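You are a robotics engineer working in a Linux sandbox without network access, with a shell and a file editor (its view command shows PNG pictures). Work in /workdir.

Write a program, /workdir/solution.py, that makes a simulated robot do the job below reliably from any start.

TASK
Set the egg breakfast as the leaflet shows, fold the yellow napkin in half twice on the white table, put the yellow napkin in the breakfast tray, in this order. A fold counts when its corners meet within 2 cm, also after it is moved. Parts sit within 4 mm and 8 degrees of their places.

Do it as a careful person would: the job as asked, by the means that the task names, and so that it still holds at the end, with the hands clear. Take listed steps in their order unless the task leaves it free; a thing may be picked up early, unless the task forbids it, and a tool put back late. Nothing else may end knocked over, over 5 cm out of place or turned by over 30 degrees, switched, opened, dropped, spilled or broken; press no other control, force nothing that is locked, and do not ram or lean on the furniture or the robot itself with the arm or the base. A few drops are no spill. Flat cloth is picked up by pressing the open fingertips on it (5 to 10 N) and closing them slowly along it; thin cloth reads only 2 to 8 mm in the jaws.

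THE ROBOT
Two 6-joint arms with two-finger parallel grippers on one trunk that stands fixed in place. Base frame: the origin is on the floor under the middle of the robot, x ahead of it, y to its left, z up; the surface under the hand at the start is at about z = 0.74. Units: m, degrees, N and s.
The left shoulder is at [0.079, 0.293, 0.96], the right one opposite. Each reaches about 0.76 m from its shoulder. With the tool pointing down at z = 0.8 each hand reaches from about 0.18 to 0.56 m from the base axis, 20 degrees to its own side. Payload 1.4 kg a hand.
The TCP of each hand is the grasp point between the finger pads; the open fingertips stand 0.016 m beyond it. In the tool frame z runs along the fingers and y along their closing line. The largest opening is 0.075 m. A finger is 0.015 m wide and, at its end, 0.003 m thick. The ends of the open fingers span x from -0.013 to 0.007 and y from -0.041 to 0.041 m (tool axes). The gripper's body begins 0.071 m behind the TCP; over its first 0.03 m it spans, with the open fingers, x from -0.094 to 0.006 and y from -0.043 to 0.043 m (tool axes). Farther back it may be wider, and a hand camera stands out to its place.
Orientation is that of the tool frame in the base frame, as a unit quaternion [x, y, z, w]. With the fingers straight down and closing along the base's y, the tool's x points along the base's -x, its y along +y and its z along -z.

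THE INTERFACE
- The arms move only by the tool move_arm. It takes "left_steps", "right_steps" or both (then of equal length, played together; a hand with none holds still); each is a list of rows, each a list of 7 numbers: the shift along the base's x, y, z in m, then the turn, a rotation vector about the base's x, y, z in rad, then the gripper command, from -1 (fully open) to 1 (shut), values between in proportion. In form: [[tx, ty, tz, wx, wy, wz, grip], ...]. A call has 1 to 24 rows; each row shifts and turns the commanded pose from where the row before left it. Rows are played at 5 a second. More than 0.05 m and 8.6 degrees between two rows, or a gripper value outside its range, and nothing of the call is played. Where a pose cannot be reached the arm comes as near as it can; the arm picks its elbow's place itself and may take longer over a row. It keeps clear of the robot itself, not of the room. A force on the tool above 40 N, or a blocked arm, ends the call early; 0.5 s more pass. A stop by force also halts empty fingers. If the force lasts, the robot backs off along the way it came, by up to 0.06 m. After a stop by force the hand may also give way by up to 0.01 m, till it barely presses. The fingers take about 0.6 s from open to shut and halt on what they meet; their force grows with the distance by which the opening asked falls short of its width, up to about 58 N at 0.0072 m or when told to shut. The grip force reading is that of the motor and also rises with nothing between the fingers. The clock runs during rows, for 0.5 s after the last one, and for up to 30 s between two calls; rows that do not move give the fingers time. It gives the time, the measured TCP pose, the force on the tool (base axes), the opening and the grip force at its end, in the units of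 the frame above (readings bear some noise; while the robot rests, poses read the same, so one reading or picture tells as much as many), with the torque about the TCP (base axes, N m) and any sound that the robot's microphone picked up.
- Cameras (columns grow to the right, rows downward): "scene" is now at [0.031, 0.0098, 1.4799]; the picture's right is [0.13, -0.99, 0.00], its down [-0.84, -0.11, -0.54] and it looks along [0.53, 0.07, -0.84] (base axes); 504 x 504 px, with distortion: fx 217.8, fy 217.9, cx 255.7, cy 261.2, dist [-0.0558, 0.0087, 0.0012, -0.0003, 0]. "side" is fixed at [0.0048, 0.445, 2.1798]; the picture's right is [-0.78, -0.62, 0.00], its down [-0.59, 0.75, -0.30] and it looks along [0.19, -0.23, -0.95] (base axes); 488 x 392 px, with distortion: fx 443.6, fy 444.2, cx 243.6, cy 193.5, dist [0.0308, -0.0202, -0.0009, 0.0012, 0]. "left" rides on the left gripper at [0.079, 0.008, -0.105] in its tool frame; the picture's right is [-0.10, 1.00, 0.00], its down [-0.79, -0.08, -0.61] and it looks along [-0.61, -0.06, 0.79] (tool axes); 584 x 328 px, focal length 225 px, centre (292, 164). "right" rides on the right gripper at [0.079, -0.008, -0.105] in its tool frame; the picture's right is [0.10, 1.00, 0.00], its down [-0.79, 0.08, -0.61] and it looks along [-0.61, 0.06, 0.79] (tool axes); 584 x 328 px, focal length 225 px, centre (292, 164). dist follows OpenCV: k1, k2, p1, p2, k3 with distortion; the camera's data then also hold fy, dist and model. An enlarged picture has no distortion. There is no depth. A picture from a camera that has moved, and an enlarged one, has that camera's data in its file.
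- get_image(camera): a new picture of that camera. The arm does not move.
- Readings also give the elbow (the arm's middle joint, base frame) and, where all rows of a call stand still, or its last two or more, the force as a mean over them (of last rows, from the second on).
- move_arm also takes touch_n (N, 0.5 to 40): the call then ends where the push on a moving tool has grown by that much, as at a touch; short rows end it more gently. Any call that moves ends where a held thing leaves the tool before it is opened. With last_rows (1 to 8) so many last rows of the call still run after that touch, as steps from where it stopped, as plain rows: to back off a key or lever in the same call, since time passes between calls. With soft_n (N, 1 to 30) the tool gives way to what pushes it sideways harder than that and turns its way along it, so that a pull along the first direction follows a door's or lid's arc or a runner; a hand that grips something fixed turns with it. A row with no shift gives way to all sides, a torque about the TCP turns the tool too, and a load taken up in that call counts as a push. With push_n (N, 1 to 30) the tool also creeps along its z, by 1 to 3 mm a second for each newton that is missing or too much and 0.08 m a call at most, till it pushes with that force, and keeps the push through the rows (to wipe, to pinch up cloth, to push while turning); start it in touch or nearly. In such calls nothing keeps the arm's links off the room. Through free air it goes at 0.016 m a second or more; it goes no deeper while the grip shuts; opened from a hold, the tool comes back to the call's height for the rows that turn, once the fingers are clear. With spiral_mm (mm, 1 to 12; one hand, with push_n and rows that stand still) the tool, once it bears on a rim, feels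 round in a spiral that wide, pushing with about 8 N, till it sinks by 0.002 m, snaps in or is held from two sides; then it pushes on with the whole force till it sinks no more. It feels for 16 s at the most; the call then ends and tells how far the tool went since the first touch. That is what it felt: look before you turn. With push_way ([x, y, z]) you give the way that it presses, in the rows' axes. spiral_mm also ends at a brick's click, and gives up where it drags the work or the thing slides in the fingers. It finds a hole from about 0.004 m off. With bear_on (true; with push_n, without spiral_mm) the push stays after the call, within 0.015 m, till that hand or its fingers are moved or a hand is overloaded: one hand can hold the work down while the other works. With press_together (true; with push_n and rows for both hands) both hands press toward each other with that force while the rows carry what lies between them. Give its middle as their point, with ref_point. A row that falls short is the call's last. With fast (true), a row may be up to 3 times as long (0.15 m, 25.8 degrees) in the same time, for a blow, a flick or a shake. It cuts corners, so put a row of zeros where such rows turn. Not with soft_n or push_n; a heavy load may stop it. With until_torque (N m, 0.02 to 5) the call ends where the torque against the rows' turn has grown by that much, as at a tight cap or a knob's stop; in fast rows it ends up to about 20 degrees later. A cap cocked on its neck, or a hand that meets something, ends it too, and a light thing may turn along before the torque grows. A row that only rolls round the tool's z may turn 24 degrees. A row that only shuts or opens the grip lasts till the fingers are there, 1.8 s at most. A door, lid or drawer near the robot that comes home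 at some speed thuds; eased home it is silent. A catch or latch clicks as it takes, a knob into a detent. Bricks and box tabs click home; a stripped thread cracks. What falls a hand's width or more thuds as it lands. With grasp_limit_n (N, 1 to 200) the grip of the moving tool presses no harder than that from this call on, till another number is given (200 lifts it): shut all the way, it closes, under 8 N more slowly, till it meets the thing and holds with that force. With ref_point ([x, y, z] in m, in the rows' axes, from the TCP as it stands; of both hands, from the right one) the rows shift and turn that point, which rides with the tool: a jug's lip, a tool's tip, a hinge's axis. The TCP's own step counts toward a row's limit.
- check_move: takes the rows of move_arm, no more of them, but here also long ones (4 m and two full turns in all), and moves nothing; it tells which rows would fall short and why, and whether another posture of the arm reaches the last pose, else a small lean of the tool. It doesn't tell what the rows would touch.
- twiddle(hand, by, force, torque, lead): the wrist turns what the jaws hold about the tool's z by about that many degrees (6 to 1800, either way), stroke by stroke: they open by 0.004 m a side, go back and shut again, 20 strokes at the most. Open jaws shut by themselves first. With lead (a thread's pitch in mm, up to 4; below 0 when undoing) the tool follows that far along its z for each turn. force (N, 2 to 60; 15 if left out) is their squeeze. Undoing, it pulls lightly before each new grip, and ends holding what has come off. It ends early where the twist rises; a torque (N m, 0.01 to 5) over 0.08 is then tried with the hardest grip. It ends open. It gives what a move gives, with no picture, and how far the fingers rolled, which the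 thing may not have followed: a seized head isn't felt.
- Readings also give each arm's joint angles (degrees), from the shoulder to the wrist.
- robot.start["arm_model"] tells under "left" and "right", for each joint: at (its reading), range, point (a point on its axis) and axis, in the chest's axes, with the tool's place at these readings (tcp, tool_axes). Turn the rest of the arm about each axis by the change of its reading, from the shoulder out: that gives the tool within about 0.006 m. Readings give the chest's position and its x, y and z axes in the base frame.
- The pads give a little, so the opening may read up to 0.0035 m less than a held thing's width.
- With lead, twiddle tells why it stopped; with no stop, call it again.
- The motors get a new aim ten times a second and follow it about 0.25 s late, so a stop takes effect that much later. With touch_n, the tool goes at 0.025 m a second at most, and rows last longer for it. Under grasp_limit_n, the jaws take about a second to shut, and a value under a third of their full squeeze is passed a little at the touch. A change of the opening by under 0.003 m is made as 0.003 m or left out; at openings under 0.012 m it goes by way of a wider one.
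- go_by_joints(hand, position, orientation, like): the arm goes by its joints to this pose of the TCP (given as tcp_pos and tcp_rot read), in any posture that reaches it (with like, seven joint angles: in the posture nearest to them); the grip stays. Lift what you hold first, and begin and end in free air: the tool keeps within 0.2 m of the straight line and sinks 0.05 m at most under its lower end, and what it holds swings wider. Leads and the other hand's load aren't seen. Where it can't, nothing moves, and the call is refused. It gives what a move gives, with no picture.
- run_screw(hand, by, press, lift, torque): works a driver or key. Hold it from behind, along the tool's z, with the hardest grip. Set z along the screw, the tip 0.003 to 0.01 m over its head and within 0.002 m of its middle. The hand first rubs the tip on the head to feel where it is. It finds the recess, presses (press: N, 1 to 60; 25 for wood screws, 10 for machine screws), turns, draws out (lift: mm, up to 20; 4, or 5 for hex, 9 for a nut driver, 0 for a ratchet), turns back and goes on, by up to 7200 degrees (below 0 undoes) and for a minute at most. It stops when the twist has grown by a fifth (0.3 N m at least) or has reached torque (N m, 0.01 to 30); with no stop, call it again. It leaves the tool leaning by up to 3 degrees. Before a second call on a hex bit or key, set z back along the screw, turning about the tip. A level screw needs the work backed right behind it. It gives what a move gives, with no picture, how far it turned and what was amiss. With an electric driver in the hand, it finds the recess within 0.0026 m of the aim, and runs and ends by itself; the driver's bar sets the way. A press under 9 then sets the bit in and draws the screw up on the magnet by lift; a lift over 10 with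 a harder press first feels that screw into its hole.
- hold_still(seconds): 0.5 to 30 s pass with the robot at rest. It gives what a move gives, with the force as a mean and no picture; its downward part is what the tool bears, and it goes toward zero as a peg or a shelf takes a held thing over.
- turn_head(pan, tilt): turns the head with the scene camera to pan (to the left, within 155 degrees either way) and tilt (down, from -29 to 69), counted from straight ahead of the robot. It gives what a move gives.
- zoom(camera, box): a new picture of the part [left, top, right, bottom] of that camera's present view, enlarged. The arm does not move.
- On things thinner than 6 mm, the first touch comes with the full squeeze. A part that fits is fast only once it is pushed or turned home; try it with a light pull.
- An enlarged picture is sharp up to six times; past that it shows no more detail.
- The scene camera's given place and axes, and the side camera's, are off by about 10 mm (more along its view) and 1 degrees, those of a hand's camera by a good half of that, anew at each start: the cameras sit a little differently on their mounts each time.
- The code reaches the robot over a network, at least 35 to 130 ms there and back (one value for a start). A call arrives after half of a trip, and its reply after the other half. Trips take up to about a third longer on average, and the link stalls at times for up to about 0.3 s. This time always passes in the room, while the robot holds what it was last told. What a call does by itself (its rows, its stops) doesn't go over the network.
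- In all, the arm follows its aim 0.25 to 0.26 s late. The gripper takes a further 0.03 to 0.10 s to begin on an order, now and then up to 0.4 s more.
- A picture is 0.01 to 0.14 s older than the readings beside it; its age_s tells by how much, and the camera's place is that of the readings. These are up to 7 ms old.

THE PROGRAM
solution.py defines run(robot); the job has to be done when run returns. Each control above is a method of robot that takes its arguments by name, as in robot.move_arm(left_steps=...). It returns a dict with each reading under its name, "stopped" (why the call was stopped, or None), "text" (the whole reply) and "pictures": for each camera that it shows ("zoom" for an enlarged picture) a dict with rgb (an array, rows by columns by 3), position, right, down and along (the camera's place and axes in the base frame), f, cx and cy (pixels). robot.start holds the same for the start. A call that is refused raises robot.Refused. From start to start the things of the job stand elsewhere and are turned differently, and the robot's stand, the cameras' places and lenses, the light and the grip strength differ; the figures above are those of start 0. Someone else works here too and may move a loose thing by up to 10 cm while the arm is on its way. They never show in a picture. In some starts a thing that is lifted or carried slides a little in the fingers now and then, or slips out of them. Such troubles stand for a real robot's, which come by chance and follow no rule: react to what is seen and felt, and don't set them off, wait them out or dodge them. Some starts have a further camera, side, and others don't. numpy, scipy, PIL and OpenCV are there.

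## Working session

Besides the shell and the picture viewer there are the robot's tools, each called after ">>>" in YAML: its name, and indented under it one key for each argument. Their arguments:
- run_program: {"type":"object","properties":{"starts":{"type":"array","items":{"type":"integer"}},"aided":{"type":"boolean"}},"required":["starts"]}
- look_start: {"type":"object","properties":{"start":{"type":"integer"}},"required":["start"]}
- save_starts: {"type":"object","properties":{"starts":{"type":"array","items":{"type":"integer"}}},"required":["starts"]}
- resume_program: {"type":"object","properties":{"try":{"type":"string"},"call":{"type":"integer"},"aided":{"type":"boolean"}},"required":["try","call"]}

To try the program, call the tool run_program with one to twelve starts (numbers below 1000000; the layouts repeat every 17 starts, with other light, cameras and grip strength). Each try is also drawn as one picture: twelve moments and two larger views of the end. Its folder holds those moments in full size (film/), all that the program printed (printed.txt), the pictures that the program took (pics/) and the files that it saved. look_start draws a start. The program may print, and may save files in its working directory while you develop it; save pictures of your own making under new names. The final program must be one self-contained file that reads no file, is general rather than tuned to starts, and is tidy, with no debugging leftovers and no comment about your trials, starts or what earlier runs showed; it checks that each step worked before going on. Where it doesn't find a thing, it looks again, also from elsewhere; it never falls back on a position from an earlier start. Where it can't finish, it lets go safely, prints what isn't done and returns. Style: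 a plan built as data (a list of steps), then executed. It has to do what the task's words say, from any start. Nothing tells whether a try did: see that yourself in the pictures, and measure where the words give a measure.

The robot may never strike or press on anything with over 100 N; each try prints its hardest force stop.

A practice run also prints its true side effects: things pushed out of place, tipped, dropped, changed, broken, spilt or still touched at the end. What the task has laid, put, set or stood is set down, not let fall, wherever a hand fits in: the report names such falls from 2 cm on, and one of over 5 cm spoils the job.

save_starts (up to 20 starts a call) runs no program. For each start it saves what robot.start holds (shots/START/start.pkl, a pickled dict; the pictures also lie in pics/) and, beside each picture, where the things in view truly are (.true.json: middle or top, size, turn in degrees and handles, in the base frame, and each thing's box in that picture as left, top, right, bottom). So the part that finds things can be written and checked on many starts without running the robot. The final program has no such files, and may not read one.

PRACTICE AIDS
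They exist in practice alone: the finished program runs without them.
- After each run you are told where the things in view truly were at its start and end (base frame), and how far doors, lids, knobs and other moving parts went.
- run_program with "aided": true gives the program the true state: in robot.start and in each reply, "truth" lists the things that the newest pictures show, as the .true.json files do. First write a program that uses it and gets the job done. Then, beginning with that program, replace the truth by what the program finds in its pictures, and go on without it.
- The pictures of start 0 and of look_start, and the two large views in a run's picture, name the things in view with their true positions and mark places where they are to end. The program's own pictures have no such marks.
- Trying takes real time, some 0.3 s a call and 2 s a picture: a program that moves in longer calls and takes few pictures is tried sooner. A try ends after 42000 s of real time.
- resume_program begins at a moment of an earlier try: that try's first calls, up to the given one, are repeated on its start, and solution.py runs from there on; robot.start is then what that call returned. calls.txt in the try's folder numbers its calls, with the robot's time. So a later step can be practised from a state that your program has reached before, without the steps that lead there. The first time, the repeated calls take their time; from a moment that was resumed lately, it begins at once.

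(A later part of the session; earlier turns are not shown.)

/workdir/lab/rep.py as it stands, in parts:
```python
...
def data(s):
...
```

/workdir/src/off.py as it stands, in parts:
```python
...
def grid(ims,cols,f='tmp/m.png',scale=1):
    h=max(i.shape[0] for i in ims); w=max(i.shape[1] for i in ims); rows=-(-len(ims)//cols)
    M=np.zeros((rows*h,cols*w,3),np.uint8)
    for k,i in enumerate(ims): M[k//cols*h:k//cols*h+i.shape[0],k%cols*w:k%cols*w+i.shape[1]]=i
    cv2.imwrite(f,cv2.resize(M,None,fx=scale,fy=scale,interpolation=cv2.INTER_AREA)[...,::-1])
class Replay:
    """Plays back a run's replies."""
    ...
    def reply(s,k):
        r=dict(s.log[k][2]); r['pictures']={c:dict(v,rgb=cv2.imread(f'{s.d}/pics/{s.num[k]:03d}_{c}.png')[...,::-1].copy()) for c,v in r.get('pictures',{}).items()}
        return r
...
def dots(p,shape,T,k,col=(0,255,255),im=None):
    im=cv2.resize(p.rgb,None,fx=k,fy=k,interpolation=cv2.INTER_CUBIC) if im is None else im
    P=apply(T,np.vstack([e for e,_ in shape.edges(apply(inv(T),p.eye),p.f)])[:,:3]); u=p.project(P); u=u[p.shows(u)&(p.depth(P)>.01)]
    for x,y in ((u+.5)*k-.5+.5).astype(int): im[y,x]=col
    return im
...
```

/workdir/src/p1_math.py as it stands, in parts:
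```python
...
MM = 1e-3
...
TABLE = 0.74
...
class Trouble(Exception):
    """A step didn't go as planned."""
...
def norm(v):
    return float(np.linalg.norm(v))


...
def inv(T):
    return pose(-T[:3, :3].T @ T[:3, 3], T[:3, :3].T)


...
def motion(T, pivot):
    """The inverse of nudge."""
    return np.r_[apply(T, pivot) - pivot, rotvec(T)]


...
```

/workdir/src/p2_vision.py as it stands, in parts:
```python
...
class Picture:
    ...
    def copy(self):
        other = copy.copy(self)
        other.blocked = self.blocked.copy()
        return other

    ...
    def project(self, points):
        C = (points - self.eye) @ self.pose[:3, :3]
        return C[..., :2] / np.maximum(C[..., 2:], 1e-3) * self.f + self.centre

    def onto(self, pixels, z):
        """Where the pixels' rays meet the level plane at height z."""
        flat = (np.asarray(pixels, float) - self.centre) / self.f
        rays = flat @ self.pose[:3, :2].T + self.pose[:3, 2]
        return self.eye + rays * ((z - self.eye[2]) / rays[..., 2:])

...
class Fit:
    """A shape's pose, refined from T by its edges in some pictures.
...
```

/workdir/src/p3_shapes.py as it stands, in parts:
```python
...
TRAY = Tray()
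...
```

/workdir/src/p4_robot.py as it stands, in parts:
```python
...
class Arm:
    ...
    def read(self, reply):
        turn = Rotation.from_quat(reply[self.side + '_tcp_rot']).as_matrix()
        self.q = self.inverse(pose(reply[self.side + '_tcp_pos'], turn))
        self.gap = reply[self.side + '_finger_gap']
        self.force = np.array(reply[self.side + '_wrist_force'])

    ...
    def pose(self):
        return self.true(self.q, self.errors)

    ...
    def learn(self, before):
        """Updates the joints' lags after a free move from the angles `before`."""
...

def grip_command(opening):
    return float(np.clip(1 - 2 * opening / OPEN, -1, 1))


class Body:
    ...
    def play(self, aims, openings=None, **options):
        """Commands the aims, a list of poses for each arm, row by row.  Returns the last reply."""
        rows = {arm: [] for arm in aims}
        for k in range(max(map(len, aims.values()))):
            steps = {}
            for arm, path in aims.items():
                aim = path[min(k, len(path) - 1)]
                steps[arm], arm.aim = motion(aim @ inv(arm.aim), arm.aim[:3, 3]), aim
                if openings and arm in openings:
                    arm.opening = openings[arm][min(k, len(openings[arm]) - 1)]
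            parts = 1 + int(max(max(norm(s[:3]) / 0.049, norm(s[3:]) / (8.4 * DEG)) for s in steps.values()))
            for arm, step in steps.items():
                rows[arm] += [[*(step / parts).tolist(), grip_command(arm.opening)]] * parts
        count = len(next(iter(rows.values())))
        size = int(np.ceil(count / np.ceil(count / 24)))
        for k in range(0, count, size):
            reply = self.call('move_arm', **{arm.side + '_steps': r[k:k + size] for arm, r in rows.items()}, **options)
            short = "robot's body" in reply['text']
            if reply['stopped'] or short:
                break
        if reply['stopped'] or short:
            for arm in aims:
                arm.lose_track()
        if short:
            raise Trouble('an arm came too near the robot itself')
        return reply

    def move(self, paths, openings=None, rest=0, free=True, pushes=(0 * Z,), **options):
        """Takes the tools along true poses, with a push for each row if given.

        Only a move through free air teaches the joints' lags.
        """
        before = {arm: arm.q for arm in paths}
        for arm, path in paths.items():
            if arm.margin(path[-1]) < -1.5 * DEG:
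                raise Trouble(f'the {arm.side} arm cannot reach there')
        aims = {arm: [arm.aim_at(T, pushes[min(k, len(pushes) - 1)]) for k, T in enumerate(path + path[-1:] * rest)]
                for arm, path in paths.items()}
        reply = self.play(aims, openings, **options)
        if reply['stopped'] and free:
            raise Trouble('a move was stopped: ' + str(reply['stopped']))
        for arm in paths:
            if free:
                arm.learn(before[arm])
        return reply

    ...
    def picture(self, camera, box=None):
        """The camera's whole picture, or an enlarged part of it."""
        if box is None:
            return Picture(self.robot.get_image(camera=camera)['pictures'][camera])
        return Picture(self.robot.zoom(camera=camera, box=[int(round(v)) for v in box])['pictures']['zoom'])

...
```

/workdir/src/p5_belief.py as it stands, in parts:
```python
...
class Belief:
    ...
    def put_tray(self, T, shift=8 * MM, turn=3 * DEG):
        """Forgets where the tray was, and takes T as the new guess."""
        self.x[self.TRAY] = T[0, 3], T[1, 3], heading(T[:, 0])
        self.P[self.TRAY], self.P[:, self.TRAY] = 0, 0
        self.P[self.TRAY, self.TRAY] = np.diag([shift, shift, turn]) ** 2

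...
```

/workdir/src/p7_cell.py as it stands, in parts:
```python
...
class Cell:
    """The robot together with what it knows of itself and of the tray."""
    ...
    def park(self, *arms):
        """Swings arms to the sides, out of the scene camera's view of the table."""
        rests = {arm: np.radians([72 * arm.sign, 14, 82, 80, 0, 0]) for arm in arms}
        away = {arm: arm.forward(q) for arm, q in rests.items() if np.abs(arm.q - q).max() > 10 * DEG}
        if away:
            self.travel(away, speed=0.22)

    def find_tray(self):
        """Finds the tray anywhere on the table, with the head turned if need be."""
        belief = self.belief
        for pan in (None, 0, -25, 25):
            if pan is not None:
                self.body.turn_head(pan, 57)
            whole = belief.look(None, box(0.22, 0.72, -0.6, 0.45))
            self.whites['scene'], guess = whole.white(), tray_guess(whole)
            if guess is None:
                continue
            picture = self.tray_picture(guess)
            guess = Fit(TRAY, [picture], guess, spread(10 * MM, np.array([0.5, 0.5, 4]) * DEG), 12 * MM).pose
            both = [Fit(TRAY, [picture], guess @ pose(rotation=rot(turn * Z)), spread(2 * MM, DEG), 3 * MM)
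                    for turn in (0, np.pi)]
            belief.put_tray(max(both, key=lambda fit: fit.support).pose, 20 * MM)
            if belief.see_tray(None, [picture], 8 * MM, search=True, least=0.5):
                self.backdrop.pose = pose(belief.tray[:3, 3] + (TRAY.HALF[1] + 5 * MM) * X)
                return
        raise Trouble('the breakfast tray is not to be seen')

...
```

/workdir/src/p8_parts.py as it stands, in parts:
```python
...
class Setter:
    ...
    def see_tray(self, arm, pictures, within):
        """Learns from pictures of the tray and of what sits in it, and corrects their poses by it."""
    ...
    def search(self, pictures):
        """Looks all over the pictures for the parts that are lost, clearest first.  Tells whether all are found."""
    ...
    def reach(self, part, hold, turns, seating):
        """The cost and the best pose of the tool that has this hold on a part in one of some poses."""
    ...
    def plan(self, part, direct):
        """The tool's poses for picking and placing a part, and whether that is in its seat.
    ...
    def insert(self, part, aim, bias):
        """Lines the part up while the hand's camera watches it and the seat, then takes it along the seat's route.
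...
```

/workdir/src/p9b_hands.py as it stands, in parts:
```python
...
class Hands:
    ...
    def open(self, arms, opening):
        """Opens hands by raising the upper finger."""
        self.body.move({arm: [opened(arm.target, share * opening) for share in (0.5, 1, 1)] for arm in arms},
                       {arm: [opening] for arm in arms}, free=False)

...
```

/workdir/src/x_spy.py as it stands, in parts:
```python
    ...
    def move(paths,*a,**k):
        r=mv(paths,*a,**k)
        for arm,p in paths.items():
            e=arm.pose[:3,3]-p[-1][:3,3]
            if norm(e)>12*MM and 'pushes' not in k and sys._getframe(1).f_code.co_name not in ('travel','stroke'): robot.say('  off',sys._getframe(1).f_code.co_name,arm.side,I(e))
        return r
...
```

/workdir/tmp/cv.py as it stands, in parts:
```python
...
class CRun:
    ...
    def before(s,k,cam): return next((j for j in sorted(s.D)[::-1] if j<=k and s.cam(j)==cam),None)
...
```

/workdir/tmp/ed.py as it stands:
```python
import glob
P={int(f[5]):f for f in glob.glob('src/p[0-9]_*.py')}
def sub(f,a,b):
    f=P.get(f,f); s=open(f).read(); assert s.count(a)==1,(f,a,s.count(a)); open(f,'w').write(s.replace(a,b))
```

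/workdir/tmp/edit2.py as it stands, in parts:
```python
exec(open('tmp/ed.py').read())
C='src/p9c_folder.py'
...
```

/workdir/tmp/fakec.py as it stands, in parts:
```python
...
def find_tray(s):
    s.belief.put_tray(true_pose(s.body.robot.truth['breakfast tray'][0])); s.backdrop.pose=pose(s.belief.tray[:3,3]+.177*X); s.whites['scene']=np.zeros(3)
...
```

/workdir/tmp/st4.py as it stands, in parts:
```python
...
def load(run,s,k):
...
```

View /workdir/tmp/m.png

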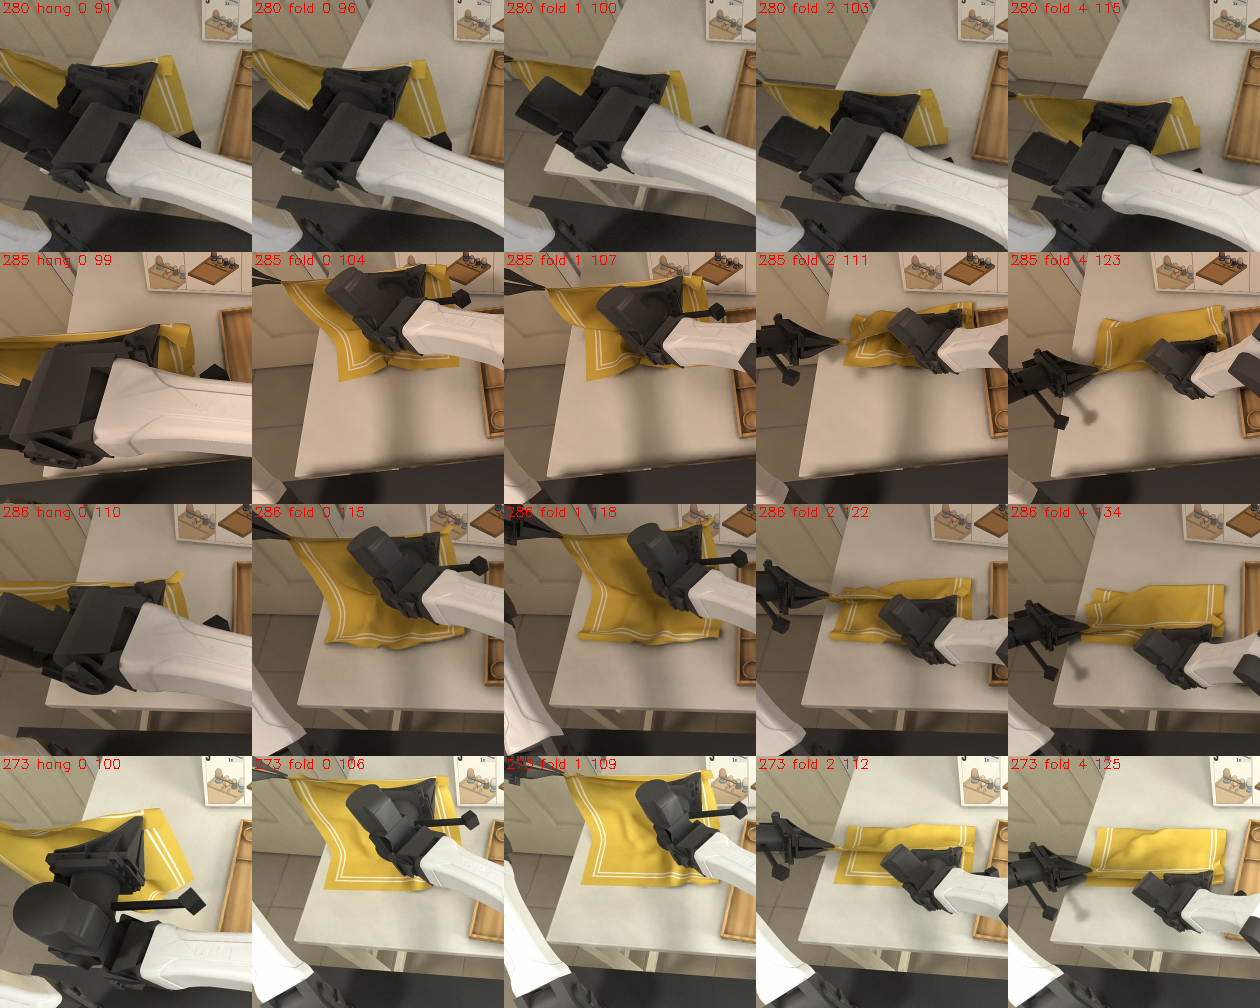

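```bash
cd /workdir; grep -nE "!!|keys|off |insets|survey|both" runs/037_start280/log.txt | head -9 | cut -c1-330; python3 - <<'P'
import pickle,numpy as np
log=pickle.load(open('/workdir/runs/037_start280/log.pkl','rb'))
for k,l in enumerate(log):
    if l[0]=='move_arm' and 'out of reach' in l[2]['text']:
        for j in (k-4,k): 
            if 'right_joint angles' in log[j][2]: print(j,log[j][0],log[j][2]['right_joint angles'],log[j][2]['left_joint angles'])
        print(len(l[1]['right_steps']),l[2]['text'][:420]); break
P
for s in 286 285 273; do grep -E "survey" runs/037_start$s/log.txt | head -3 | cut -c1-75; done
```

```text
4:[21 t=44 r=131] survey [347, 357] 3 [[-4, 4], [-8, -1], [-3, -4], [0, 0]]    seen [[667, 157, 0], [652, 510, 0], [292, 491, 0], [307, 142, 0]] 
5:[22 t=44 r=133] survey [348, 357] 3 [[-4, 3], [-8, -1], [-3, -4], [0, 0]]    seen [[667, 157, 0], [652, 510, 0], [292, 491, 0], [307, 142, 0]] 
8:[28 t=60 r=178] survey [348, 357] 3 [[-4, 3], [-8, -1], [-3, -4], [0, 0]]    seen [[667, 157, 0], [652, 510, 0], [292, 491, 0], [307, 142, 0]] 
12:[38 t=80 r=296] survey [350, 356] 4 [[-4, 3], [-8, 0], [-3, -4], [1, 0]]    seen [[705, 172, 0], [686, 529, 0], [327, 505, 0], [345, 156, 0]] 
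23:[67 t=127 r=821]     both [[663, 198, 0], [514, 487, 3], [460, 318, 301], [331, 188, 4]]  L[469, 303, 280]g1.5 R[336, 222, 20]g1.5
24:[70 t=136 r=979] !! move_arm right hand out of reach, approached as far as the arm can: row 11 (row 11: the arm would meet the other arm; short by 0.004 m and 1.0 degrees)
26:[74 t=136 r=989] insets [21, 32] tail 32 skew -3
27:[75 t=139 r=1027] !! move_arm right hand out of reach, approached as far as the arm can: row 2 (row 2: the arm is stretched; short by 0.011 m and 3.0 degrees)
28:[75 t=139 r=1027]   off glide left [-193, -21, 121]
66 move_arm [65.2, 51.3, 0.0, 95.6, -22.2, 100.7, 16.2] [-15.5, 24.2, 0.0, 72.2, 69.2, 59.4, 30.3]
70 move_arm [80.8, 56.1, 0.0, 26.9, 52.0, 164.6, -22.8] [-54.9, 4.1, 0.0, 82.4, 80.2, 49.2, 18.9]
18 t: 135.7
left_tcp_pos: [0.3206, 0.4629, 1.1033]
left_tcp_rot: [-0.526, 0.769, -0.295, 0.211]
left_wrist_force: [3.0, 2.9, 4.9]
left_torque: [-0.13, -0.02, 0.04]
left_finger_gap: 0.0015
left_gripper_force: 57.9
left_joint angles: [-54.9, 4.1, 0.0, 82.4, 80.2, 49.2, 18.9]
left_elbow: [0.0822, 0.3319, 1.2231]
right_tcp_pos: [0.3058, 0.1851, 1.0954]
right_tcp_rot: [-0.434, 0.636, -0.343, 0.537]
right_wrist_force: [-0.5, 
[20 t=45 r=154] survey [340, 341] 0 [[-23, -3], [-31, -17], [-10, -12], [-5
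[21 t=45 r=156] survey [340, 341] 0 [[-23, -3], [-31, -17], [-10, -12], [-5
[28 t=61 r=206] survey [340, 341] 0 [[-22, -3], [-30, -17], [-9, -12], [-5,
[21 t=47 r=149] survey [349, 358] 0 [[-5, -2], [-4, -4], [-1, -2], [-3, -1]
[22 t=47 r=150] survey [349, 358] 0 [[-5, -2], [-4, -4], [-1, -2], [-2, -1]
[29 t=63 r=195] survey [349, 357] 0 [[-5, -2], [-4, -4], [0, -2], [-2, -1]]
[21 t=45 r=159] survey [349, 358] 0 [[3, -4], [4, -6], [6, -5], [5, -3]]   
[22 t=45 r=160] survey [349, 358] 0 [[2, -4], [4, -6], [6, -5], [5, -3]]   
[29 t=61 r=213] survey [349, 358] 0 [[3, -4], [4, -6], [7, -5], [5, -3]]   
```

```bash
cd /workdir; python3 - <<'P'
import pickle,numpy as np,sys
sys.path.insert(0,'src')
np.set_printoptions(precision=1,suppress=True,linewidth=220)
log=pickle.load(open('/workdir/runs/037_start280/log.pkl','rb'))
for k in (70,75):
    t=log[k][2]['text']; print(k,len(log[k][1]['right_steps']),log[k][2]['stopped'],[l[:400] for l in t.split('\n') if 'reach' in l], log[k][2]['t']-log[k-1][2].get('t',0), log[k][2]['right_joint angles'])
for d in ('037_start286','035_start252'):
    D=pickle.load(open(f'runs/{d}/data.pkl','rb'))
    for e in D[:9]:
        x=e['x']; print(d,e['call'],np.round(x[:12]*np.tile([1e3,1e3,1e3,57,57,57],2),1))
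P
grep calib runs/037_start286/log.txt; cat src/p5*.py | grep -vE '^\s*$' | cut -c1-160
```

```text
70 18 None ['right hand out of reach, approached as far as the arm can: row 11 (row 11: the arm would meet the other arm; short by 0.004 m and 1.0 degrees)'] 3.0999999999999943 [80.8, 56.1, 0.0, 26.9, 52.0, 164.6, -22.8]
75 18 None ['right hand out of reach, approached as far as the arm can: row 2 (row 2: the arm is stretched; short by 0.011 m and 3.0 degrees)'] 138.6 [80.1, 60.5, 0.0, 20.8, 57.0, 164.3, -21.3]
037_start286 6 [  -1.1   -9.2  -47.4   -2.6    0.9   -0.5  450.6  -86.6 1621.2   -0.    -0.    -0. ]
037_start286 8 [ -11.5  -22.9  -40.8   -2.4    0.4   -1.4  468.6  -65.1 1637.7   -0.    -0.    -0. ]
037_start286 10 [ -12.8  -23.7  -40.5   -2.4    0.3   -1.3  469.4  -63.6 1637.1   -0.    -0.    -0. ]
037_start286 14 [ -11.3  -24.3  -40.1   -2.4    0.3   -1.4  470.4  -64.6 1639.2   -0.    -0.    -0. ]
037_start286 16 [ -10.3  -27.2  -38.4   -2.3    0.5   -1.   473.6  -69.6 1630.9   -0.4    0.    -0. ]
037_start286 18 [ -11.7  -28.8  -37.7   -2.3    0.7   -0.6  475.   -71.3 1622.7   -0.3    0.    -0. ]
037_start286 20 [ -12.9  -29.4  -37.5   -2.3    0.7   -0.4  475.3  -71.4 1618.9   -0.1   -0.1   -0.1]
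037_start286 21 [ -12.9  -29.4  -37.5   -2.3    0.7   -0.4  475.3  -71.4 1618.9   -0.1   -0.1   -0.1]
037_start286 28 [ -12.8  -30.   -37.2   -2.3    0.7   -0.4  476.2  -71.6 1618.7   -0.1   -0.1    0.3]
035_start252 7 [  -0.6   -0.6   -2.8    0.     0.3   -0.3  469.9  -69.4 1602.9   -0.    -0.    -0. ]
035_start252 9 [  -1.9   -6.8    2.2    0.1    0.3   -0.4  478.9  -66.7 1605.4   -0.    -0.    -0. ]
035_start252 11 [  -3.1   -5.8    1.3    0.1    0.2   -0.5  477.5  -64.8 1606.4   -0.    -0.    -0. ]
035_start252 15 [  -2.2   -5.6    1.2    0.1    0.2   -0.4  477.1  -66.3 1605.7   -0.    -0.    -0. ]
035_start252 17 [   0.8   -5.5    1.3    0.1    0.3   -0.4  477.1  -70.4 1604.7   -0.2    0.1    0.2]
035_start252 19 [   0.7   -6.1    1.8    0.1    0.4   -0.2  477.7  -71.9 1600.8   -0.2    0.     0.2]
035_start252 21 [   0.3   -5.9    1.6    0.1    0.4   -0.2  477.4  -71.5 1600.7   -0.1   -0.     0.3]
035_start252 22 [   0.3   -5.9    1.6    0.1    0.4   -0.2  477.4  -71.5 1600.7   -0.1   -0.     0.3]
035_start252 29 [   0.5   -6.3    1.9    0.1    0.4   -0.2  478.   -71.7 1600.6   -0.1    0.     0.6]
[11 t=26 r=82] calib 3
[19 t=45 r=151] calib 3
# ---------------------------------------------------------------- calibration
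class Belief:
    """A Kalman filter over the tray's pose and the errors of the cameras' mounts and of the arms."""
    SCENE, TRAY = slice(0, 6), slice(6, 9)
    JOINTS, MOUNT = {'left': slice(9, 24), 'right': slice(30, 45)}, {'left': slice(24, 30), 'right': slice(45, 51)}
    def __init__(self, body):
        self.body = body
        joints, sag = np.radians([0.6, 0.5, 0.6, 2.5, 1.6, 3]), np.radians([0.3, 0.3, 0.3])
        base, mount = np.r_[[12 * MM] * 3, [0.4 * DEG] * 3], np.r_[4 * MM, 4 * MM, 8 * MM, [0.45 * DEG] * 3]
        scene = np.r_[7 * MM, 7 * MM, 15 * MM, [0.8 * DEG] * 3]
        self.P = np.diag(np.r_[scene, np.zeros(3), np.tile(np.r_[joints, sag, base, mount], 2)] ** 2)
        self.x = np.zeros(len(self.P))
        for arm in body.arms:
            self.x[self.JOINTS[arm.side]][6:9] = np.radians([0.35, 0, 0.45])
            middle = pose([0.4, 0.3 * arm.sign, 0.85], pointing(0))
            self.pin(arm, arm.inverse(middle), lambda T: T[:3, 3] - middle[:3, 3], 2.5 * MM)
    def pin(self, arm, q, miss, noise):
        """Learns that miss, a function of the tool's true pose at the motor angles q, is about zero."""
        def value(x):
            return np.atleast_1d(miss(arm.true(q, x[self.JOINTS[arm.side]])))
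        H = np.array([value(self.x + step) - value(self.x) for step in 1e-5 * np.eye(len(self.x))]).T / 1e-5
        self.update(H, H @ self.P @ H.T + noise ** 2 * np.eye(len(H)), -value(self.x), 0)
    def feel(self, arm, spot, normal, offset, q=None):
        """Learns that a spot of the tool rests on the plane with that normal and offset, now or at the motor angles q."""
        base = slice(self.JOINTS[arm.side].start + 9, self.JOINTS[arm.side].start + 12)
        self.P[base, base] += np.outer(normal, normal) * (4 * MM) ** 2
        self.pin(arm, arm.q if q is None else q, lambda T: apply(T, spot) @ normal - offset, 0.5 * MM)
    def update(self, H, before, change, after):
        """Takes in that the quantities H @ x, with a covariance `before`, have changed and now have another."""
        gain = self.P @ H.T @ np.linalg.inv(before)
        self.x += gain @ change
        self.P -= gain @ (before - after) @ gain.T
        for arm in self.body.arms:
            arm.errors = self.x[self.JOINTS[arm.side]].copy()
    @property
    def tray(self):
        return self.tray_at(self.x)
    def tray_at(self, x):
        east, north, turn = x[self.TRAY]
        return pose([east, north, TABLE], rot(turn * Z))
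    def put_tray(self, T, shift=8 * MM, turn=3 * DEG):
        """Forgets where the tray was, and takes T as the new guess."""
        self.x[self.TRAY] = T[0, 3], T[1, 3], heading(T[:, 0])
        self.P[self.TRAY], self.P[:, self.TRAY] = 0, 0
        self.P[self.TRAY, self.TRAY] = np.diag([shift, shift, turn]) ** 2
    def loosen_tray(self, by):
        """Allows for the tray having been nudged."""
        self.P[self.TRAY, self.TRAY] += np.diag([by, by, by / 0.2]) ** 2
    def mount(self, arm, x):
        return arm.mount @ nudge(x[self.MOUNT[arm.side]], np.zeros(3))
    def camera(self, arm, x):
        """The true pose of an arm's camera or, with no arm, of the scene camera."""
        if arm is None:
            return Picture.placed(self.body.lenses['scene']) @ nudge(x[self.SCENE], np.zeros(3))
        return arm.true(arm.q, x[self.JOINTS[arm.side]]) @ self.mount(arm, x)
    def look(self, arm=None, around=None):
        """A picture with its true pose: the whole view, or one enlarged to hold the points `around`."""
        name = arm.side if arm else 'scene'
        lens, camera = self.body.lenses[name], self.camera(arm, self.x)
        picture = self.body.picture(name, None if around is None else frame(lens, apply(inv(camera), around)))
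        picture.pose = camera
        if arm:
            for hull in Fingers(arm.gap).hulls():
                picture.block(apply(arm.pose, hull), 3 * picture.f / lens['f'])
        return picture
    def observe(self, camera, relative, slack, fitted, least):
        """Learns from a good fit of a shape whose pose in the camera's frame is relative(x)."""
        T = camera @ relative(self.x)
        steps = 1e-5 * np.eye(len(self.x))
        H = np.array([motion(camera @ relative(self.x + step) @ inv(T), T[:3, 3]) for step in steps]).T / 1e-5
        S = H @ self.P @ H.T + slack
        fit = fitted(T, S)
        if fit.support < least or fit.count < 20 or fit.strain > 60:
            return None
        self.update(H, S, fit.x, np.linalg.inv(fit.information / 4 + np.linalg.inv(S)))
        return fit
    def see_tray(self, arm, pictures, within, load=(), search=False, least=0.3):
        """Learns from the tray's edges, which lie `within` some distance of where they should, or have to be searched for."""
        def fitted(T, doubt):
            fits = [Fit(shape, pictures, T, doubt, within)]
            ways, turns = ((X, Y), (0, -4, 4, -8, 8)) if arm else ((X, Y, 2.5 * unit(pictures[0].eye - T[:3, 3])), (0, -1, 1))
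            main = np.linalg.eigh(doubt[:3, :3])[1][:, -1]
            for share, enough in ((0, 0.75), (1.5, 0.6), (-1.5, 0.6), (3, 0.6), (-3, 0.6)):
                if search and max(fit.support for fit in fits) < enough:
                    lead = share * doubt[:, :3] @ main / np.sqrt(main @ doubt[:3, :3] @ main)
                    fits.append(seek(pictures[0], shape, T, doubt, T[:3, 3], 2 * within, ways, np.outer(turns, DEG * Z), lead))
            return max(fits, key=lambda fit: fit.support)
        shape = Laden(load)
        slack = (spread(1.8 * MM, 0.3 * DEG) if arm else spread(0.6 * MM, 0.15 * DEG)) * (8 if within > 30 * MM else 1)
        return self.observe(pictures[0].pose, lambda x: inv(self.camera(arm, x)) @ self.tray_at(x), slack, fitted, least)
    def see_fingers(self, arm, picture):
        """Learns from the fingers' outline how the hand's camera is mounted."""
        blocked, picture.blocked = picture.blocked, np.zeros_like(picture.blocked)
        ways = (picture.pose[:3, :3] * [1, 1, 2]).T
        fit = self.observe(picture.pose, lambda x: inv(self.mount(arm, x)), spread(0.3 * MM, 0.1 * DEG),
                           lambda T, doubt: seek(picture, Fingers(arm.gap), T, doubt, T[:3, 3], 14 * MM, ways), 0.65)
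        if fit:
            self.P[self.MOUNT[arm.side]] = self.P[:, self.MOUNT[arm.side]] = 0
        picture.pose, picture.blocked = self.camera(arm, self.x), blocked
        return fit
def frame(lens, points):
    """The box of a camera's picture, in its own proportions, that holds points of the camera's frame."""
    size = np.array(lens['rgb'].shape[1::-1], float)
    pixels = points[:, :2] / np.maximum(points[:, 2:], 0.02) * lens['f'] + [lens['cx'], lens['cy']]
    low, high = np.clip(pixels.min(0), 0, size), np.clip(pixels.max(0), 0, size)
    half = size * max(((high - low) / size).max(), 1 / 6) / 2
    middle = np.clip((low + high) / 2, half, size - half)
    return np.r_[middle - half, middle + half]
```

```bash
cd /workdir; cat > tmp/ft4.py <<'P'
import sys; sys.path.insert(0,'src')
from off import *
import off
d=sys.argv[1]; r=Replay(d); c=Cell(r); fits=[]
F0=Fit.__init__
def init(s,shape,pictures,*a,**k): F0(s,shape,pictures,*a,**k); fits.append((s,pictures[0],pictures[0].pose.copy()))
Fit.__init__=init
c.park(*c.body.arms); c.find_tray()
for f,p,_ in fits: print('support %.2f count %d strain %.1f'%(f.support,f.count,f.strain),(f.x*[1e3,1e3,1e3,57,57,57]).round(1))
print(c.belief.x[:6]*[1e3,1e3,1e3,57,57,57])
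best=max(fits[3:],key=lambda t:t[0].support)
grid([dots(p,TRAY,f.pose,1,(0,255,255)) for f,p,_ in (fits[3],best)],2,scale=1.3)
P
python3 tmp/ft4.py runs/037_start286
```

```text
support 0.64 count 647 strain 16.2 [ 17.9  -0.5 -35.9  -0.1   0.2   0.1]
support 0.64 count 647 strain 0.0 [ 0.2 -0.  -0.2 -0.  -0.   0. ]
support 0.42 count 603 strain 0.2 [ 0.6  0.1  0.1 -0.1  0.2 -0.1]
support 0.32 count 643 strain 5.6 [ 14.4   0.6 -35.3  -0.2   0.6  -0.1]
support 0.50 count 653 strain 29.2 [  0.4   1.7 -28.4   1.1  -2.7   0.7]
support 0.39 count 647 strain 18.0 [  5.1 -57.1 -41.2  -1.3  -0.5  -0.9]
support 0.31 count 685 strain 9.2 [-26.5  19.1  34.7   0.9  -1.1   0.3]
support 0.38 count 648 strain 16.1 [  4.2 -56.7 -39.7  -1.3  -0.4  -0.9]
support 0.15 count 525 strain 13.5 [-13.4  54.7  34.4   1.6  -1.2  -1.4]
[ -1.05  -9.24 -47.38  -2.56   0.88  -0.51]
```

View /workdir/tmp/m.png

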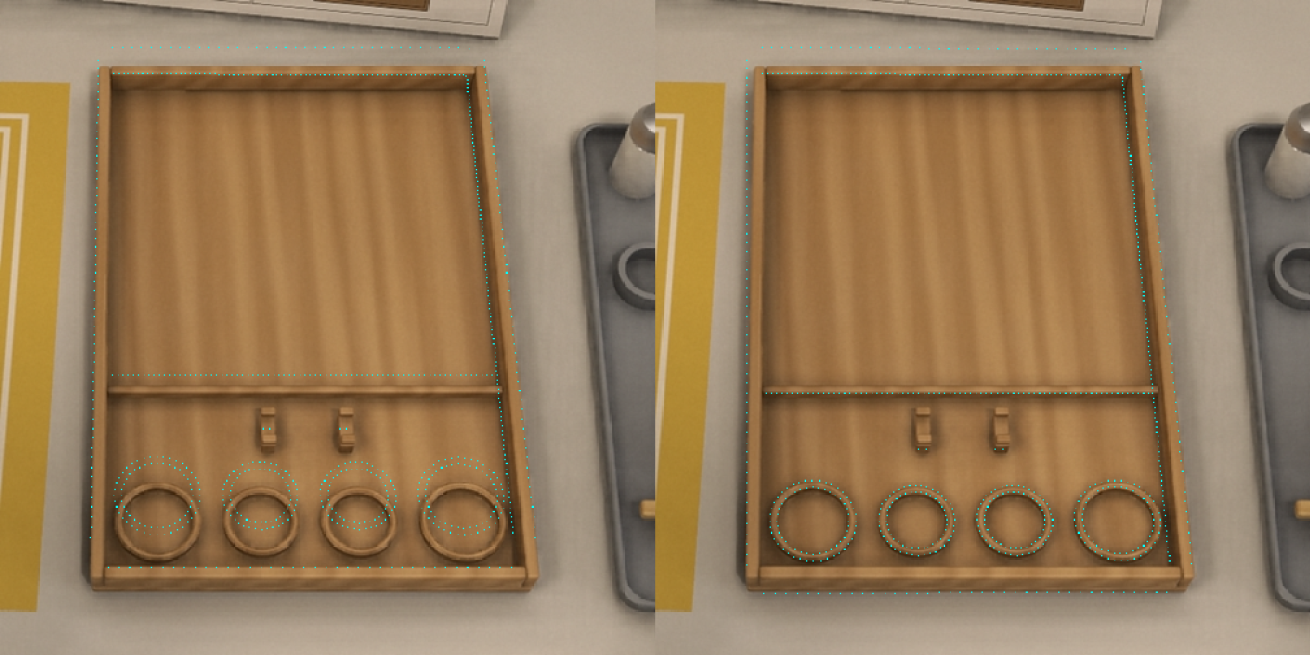

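```bash
cd /workdir; cat > tmp/ed1.py <<'P'
exec(open('tmp/ed.py').read())
sub(5,'''    def see_tray(self, arm, pictures, within, load=(), search=False, least=0.3):
        """Learns from the tray's edges, which lie `within` some distance of where they should, or have to be searched for."""
        def fitted(T, doubt):
            fits = [Fit(shape, pictures, T, doubt, within)]
''','''    def see_tray(self, arm, pictures, within, load=(), search=False, least=0.3, hint=None):
        """Learns from the tray's edges, which lie `within` some distance of where they should, or have to be searched for.

        A hint is a pose at which the tray has been seen in these pictures.
        """
        def fitted(T, doubt):
            fits = [Fit(shape, pictures, T, doubt, within)]
            if hint is not None:
                fits.append(Fit(shape, pictures, T, doubt, 3 * MM, x=motion(hint @ inv(T), T[:3, 3])))
''')
sub(5,"return max(fits, key=lambda fit: fit.support)","return max(fits, key=lambda fit: fit.support - fit.strain / 400)")
sub(7,'''            belief.put_tray(max(both, key=lambda fit: fit.support).pose, 20 * MM)
            if belief.see_tray(None, [picture], 8 * MM, search=True, least=0.5):
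''','''            seen = max(both, key=lambda fit: fit.support).pose
            belief.put_tray(pose(picture.onto(picture.project(seen[:3, 3]), TABLE), seen[:3, :3]), 20 * MM)
            if belief.see_tray(None, [picture], 8 * MM, search=True, least=0.5, hint=seen):
''')
sub(4,'''        """Commands the aims, a list of poses for each arm, row by row.  Returns the last reply."""
        rows = {arm: [] for arm in aims}
''','''        """Commands the aims, a list of poses for each arm, row by row.

        Returns the last reply, which tells as `left_over` how many aims were cut off by one that fell short.
        """
        rows, left_over, length = {arm: [] for arm in aims}, [], max(map(len, aims.values()))
''')
sub(4,"for k in range(max(map(len, aims.values()))):","for k in range(length):")
sub(4,'''        count = len(next(iter(rows.values())))
        size = int(np.ceil(count / np.ceil(count / 24)))
        for k in range(0, count, size):
''','''            left_over += [length - 1 - k] * parts
        size = int(np.ceil(len(left_over) / np.ceil(len(left_over) / 24)))
        for k in range(0, len(left_over), size):
''')
sub(4,'''            short = "robot's body" in reply['text']
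''','''            short = re.search(r'out of reach[^\\n]*?row (\\d+)', reply['text'])
''')
sub(4,'''        if short:
            raise Trouble('an arm came too near the robot itself')
        return reply
''','''        if "robot's body" in reply['text']:
            raise Trouble('an arm came too near the robot itself')
        return dict(reply, left_over=left_over[k + int(short[1]) - 1] if short and not reply['stopped'] else 0)
''')
sub(4,'''        for arm in paths:
            if free:
                arm.learn(before[arm])
''','''        if reply['left_over']:
            done = max(map(len, aims.values())) - reply['left_over']
            paths, openings = ({arm: beyond(rows, done) for arm, rows in plan.items()} for plan in (paths, openings or {}))
            return self.move(paths, openings, min(rest, reply['left_over'] - 1), free, beyond(pushes, done), **options)
        for arm in paths:
            if free:
                arm.learn(before[arm])
''')
sub(4,'''def grip_command(opening):''','''def beyond(rows, done):
    """The rows after so many, but at least the last one."""
    return rows[min(done, len(rows) - 1):]


def grip_command(opening):''')
P
python3 tmp/ed1.py; head -22 src/p1*.py | grep import; grep -h "out of reach" runs/0[123]*/log.txt | sed -E 's/^\[[^]]*\] *//; s/[0-9]+/N/g' | cut -c1-170 | sort | uniq -c | sort -rn | head -6; python3 tmp/ft4.py runs/037_start286 | tail -9 | cut -c1-90
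cat > tmp/k15.py <<'P'
import sys,re,json,glob,numpy as np
for run in sys.argv[1:]:
  out=[]
  for d in sorted(glob.glob(f'runs/{run}_start*')):
    L=open(d+'/log.txt').read().split('\n'); s=d.split('start')[1]
    k=next((i for i,l in enumerate(L) if re.search(r'\] +release 0',l)),len(L)); L=L[:k]
    K=[np.array(json.loads(re.search(r'(\[\[.*?\]\])',l).group(1))) for l in L if re.search(r'\] +fold \d \[',l)]
    if len(K)<3: continue
    sg=[('H' if 'HIDDEN' in l else '')+str(int(np.hypot(*json.loads(l.split('err ')[1])))) for l in L if re.search('sight (left|right)',l)]
    out.append(f"{s}:w{np.linalg.norm(K[1][1]-K[1][0]):.0f}/{np.linalg.norm(K[2][1]-K[2][0]):.0f} "+','.join(sg[:2]))
  print(run,' | '.join(out))
P
python3 tmp/k15.py 033 034 035 037
```

```text
import copy
from contextlib import suppress
import cv2
import numpy as np
from scipy.ndimage import maximum_filter, uniform_filter1d
from scipy.spatial.transform import Rotation
      7 !! move_arm right hand out of reach, approached as far as the arm can: row N (row N: the arm would meet the other arm; short by N.N m and N.N degrees)
      5 !! move_arm right hand out of reach, approached as far as the arm can: row N (row N: the arm would meet the robot's body; short by N.N m and N.N degrees)
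      5 !! move_arm right hand out of reach, approached as far as the arm can: row N (row N: the arm is stretched; short by N.N m and N.N degrees)
      3 !! move_arm right hand out of reach, approached as far as the arm can: row N (row N: the arm can't take that pose from this posture; short by N.N m and N.N degrees)
      3 !! move_arm right hand out of reach, approached as far as the arm can: row N (row N: joint N at its end (N is at the shoulder); short by N.N m and N.N degrees)
      3 !! move_arm left hand out of reach, approached as far as the arm can: row N (row N: joint N at its end (N is at the shoulder); short by N.N m and N.N degrees)
033 204:w312/305 5,H48 | 205:w353/356 4,11 | 206:w359/359 7,7 | 207:w341/342 4,6 | 208:w358/358 4,5 | 209:w357/356 4,5 | 210:w357/358 4,3 | 213:w355/356 1,5 | 214:w352/352 2,9 | 217:w349/351 8,5 | 218:w359/359 3,2 | 220:w360/360 5,7
034 221:w352/352 4,2 | 223:w355/355 5,5 | 225:w356/357 4,2 | 226:w356/356 5,5 | 227:w346/349 4,2 | 230:w355/354 1,5 | 231:w359/359 4,0 | 232:w337/337 0,4 | 234:w353/351 4,2 | 235:w357/356 3,6 | 236:w349/350 3,6 | 237:w358/359 5,1
035 238:w357/358 5,3 | 239:w348/353 4,H49 | 240:w357/358 5,2 | 241:w356/357 4,8 | 242:w358/359 4,4 | 243:w357/357 3,6 | 244:w358/357 3,4 | 247:w352/350 4,7 | 248:w347/346 2,4 | 251:w332/330 5,1 | 252:w358/357 6,4 | 254:w357/358 5,6
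037 273:w349/350 5,8 | 275:w355/356 4,7 | 276:w348/343 2,2 | 277:w351/343 1,6 | 278:w359/360 4,4 | 279:w357/356 6,4 | 280:w303/313 H45,43 | 281:w358/358 6,2 | 282:w357/356 2,5 | 283:w355/356 2,7 | 285:w304/335 H44,H56 | 286:w335/336 8,19Traceback (most recent call last):
  File "/workdir/tmp/ft4.py", line 8, in <module>
    c.park(*c.body.arms); c.find_tray()
    ~~~~~~^^^^^^^^^^^^^^
  File "<string>", line 1305, in park
  File "<string>", line 1298, in travel
  File "<string>", line 983, in move
  File "<string>", line 962, in play
NameError: name 're' is not defined. Did you forget to import 're'?
```

```bash
cd /workdir; ls src; wc -l src/p*.py; head -20 src/p1_math.py; grep -n "maximum_filter" src/*.py | head; cat build.sh; cat tmp/ed.py
```

```text
dev.py
e1.py
e10.py
e11.py
e12.py
e13.py
e14.py
e15.py
e16.py
e17.py
e18.py
e19.py
e2.py
e20.py
e21.py
e22.py
e23.py
e24.py
e25.py
e26.py
e27.py
e28.py
e3.py
e4.py
e5.py
e6.py
e7.py
e8.py
e9.py
exp_base.py
kin.py
off.py
p1_math.py
p2_vision.py
p3_shapes.py
p4_robot.py
p5_belief.py
p6_find.py
p7_cell.py
p8_parts.py
p9a_napkin_sight.py
p9b_hands.py
p9c_folder.py
vis0.py
x_cloth.py
x_cone.py
x_f2.py
x_f3.py
x_face.py
x_flap.py
x_fold.py
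x_parts.py
x_spy.py
x_two.py
   142 src/p1_math.py
   267 src/p2_vision.py
   328 src/p3_shapes.py
   286 src/p4_robot.py
   133 src/p5_belief.py
    71 src/p6_find.py
   134 src/p7_cell.py
   515 src/p8_parts.py
   113 src/p9a_napkin_sight.py
   179 src/p9b_hands.py
   598 src/p9c_folder.py
  2766 total
"""Sets the egg breakfast, folds the napkin twice and lays it in the tray.

Everything is found by fitting the outlines of known shapes to camera pictures.  Poses are 4 x 4
matrices in the base frame; lengths are metres and angles radians, unless a name says degrees.
"""
import copy
from contextlib import suppress

import cv2
import numpy as np
from scipy.ndimage import maximum_filter, uniform_filter1d
from scipy.spatial.transform import Rotation

MM = 1e-3
DEG = np.pi / 180
TABLE = 0.74
X, Y, Z = np.eye(3)


class Trouble(Exception):
src/p1_math.py:11:from scipy.ndimage import maximum_filter, uniform_filter1d
#!/bin/bash
cd /workdir
if [ -z "$1" ]; then cat src/p[0-9]*.py > solution.py; else cat src/p[0-9]*.py src/dev.py "$@" > solution.py; fi
python3 - <<'P'
import ast,collections
t=ast.parse(open('solution.py').read()); n=collections.Counter()
for s in t.body:
    if isinstance(s,(ast.FunctionDef,ast.ClassDef)): n[s.name]+=1
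    elif isinstance(s,ast.Assign):
        for x in s.targets:
            for y in ast.walk(x):
                if isinstance(y,ast.Name) and isinstance(y.ctx,ast.Store): n[y.id]+=1
print('duplicates:',[k for k,v in n.items() if v>1])
P
wc -l solution.py
import glob
P={int(f[5]):f for f in glob.glob('src/p[0-9]_*.py')}
def sub(f,a,b):
    f=P.get(f,f); s=open(f).read(); assert s.count(a)==1,(f,a,s.count(a)); open(f,'w').write(s.replace(a,b))
```

```bash
cd /workdir; sed -i 's/^import copy$/import copy\nimport re/; s/from scipy.ndimage import maximum_filter, uniform_filter1d/from scipy.ndimage import uniform_filter1d/' src/p1_math.py; grep -n "maximum_filter" src/*.py tmp/*.py | head -3; timeout 500 python3 tmp/ft4.py runs/037_start286 2>&1 | tail -20
```

```text
support 0.64 count 647 strain 16.2 [ 17.9  -0.5 -35.9  -0.1   0.2   0.1]
support 0.64 count 647 strain 0.0 [ 0.2 -0.  -0.2 -0.  -0.   0. ]
support 0.42 count 603 strain 0.2 [ 0.6  0.1  0.1 -0.1  0.2 -0.1]
support 0.64 count 647 strain 6.5 [ 22.5  -3.8 -36.   -0.1   0.2  -0. ]
support 0.64 count 647 strain 6.6 [ 22.6  -3.8 -36.   -0.1   0.1   0. ]
support 0.64 count 647 strain 6.5 [ 22.5  -3.8 -36.   -0.1   0.1   0. ]
[ -0.36  -1.48 -36.81   0.16  -0.09   0.03]
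```

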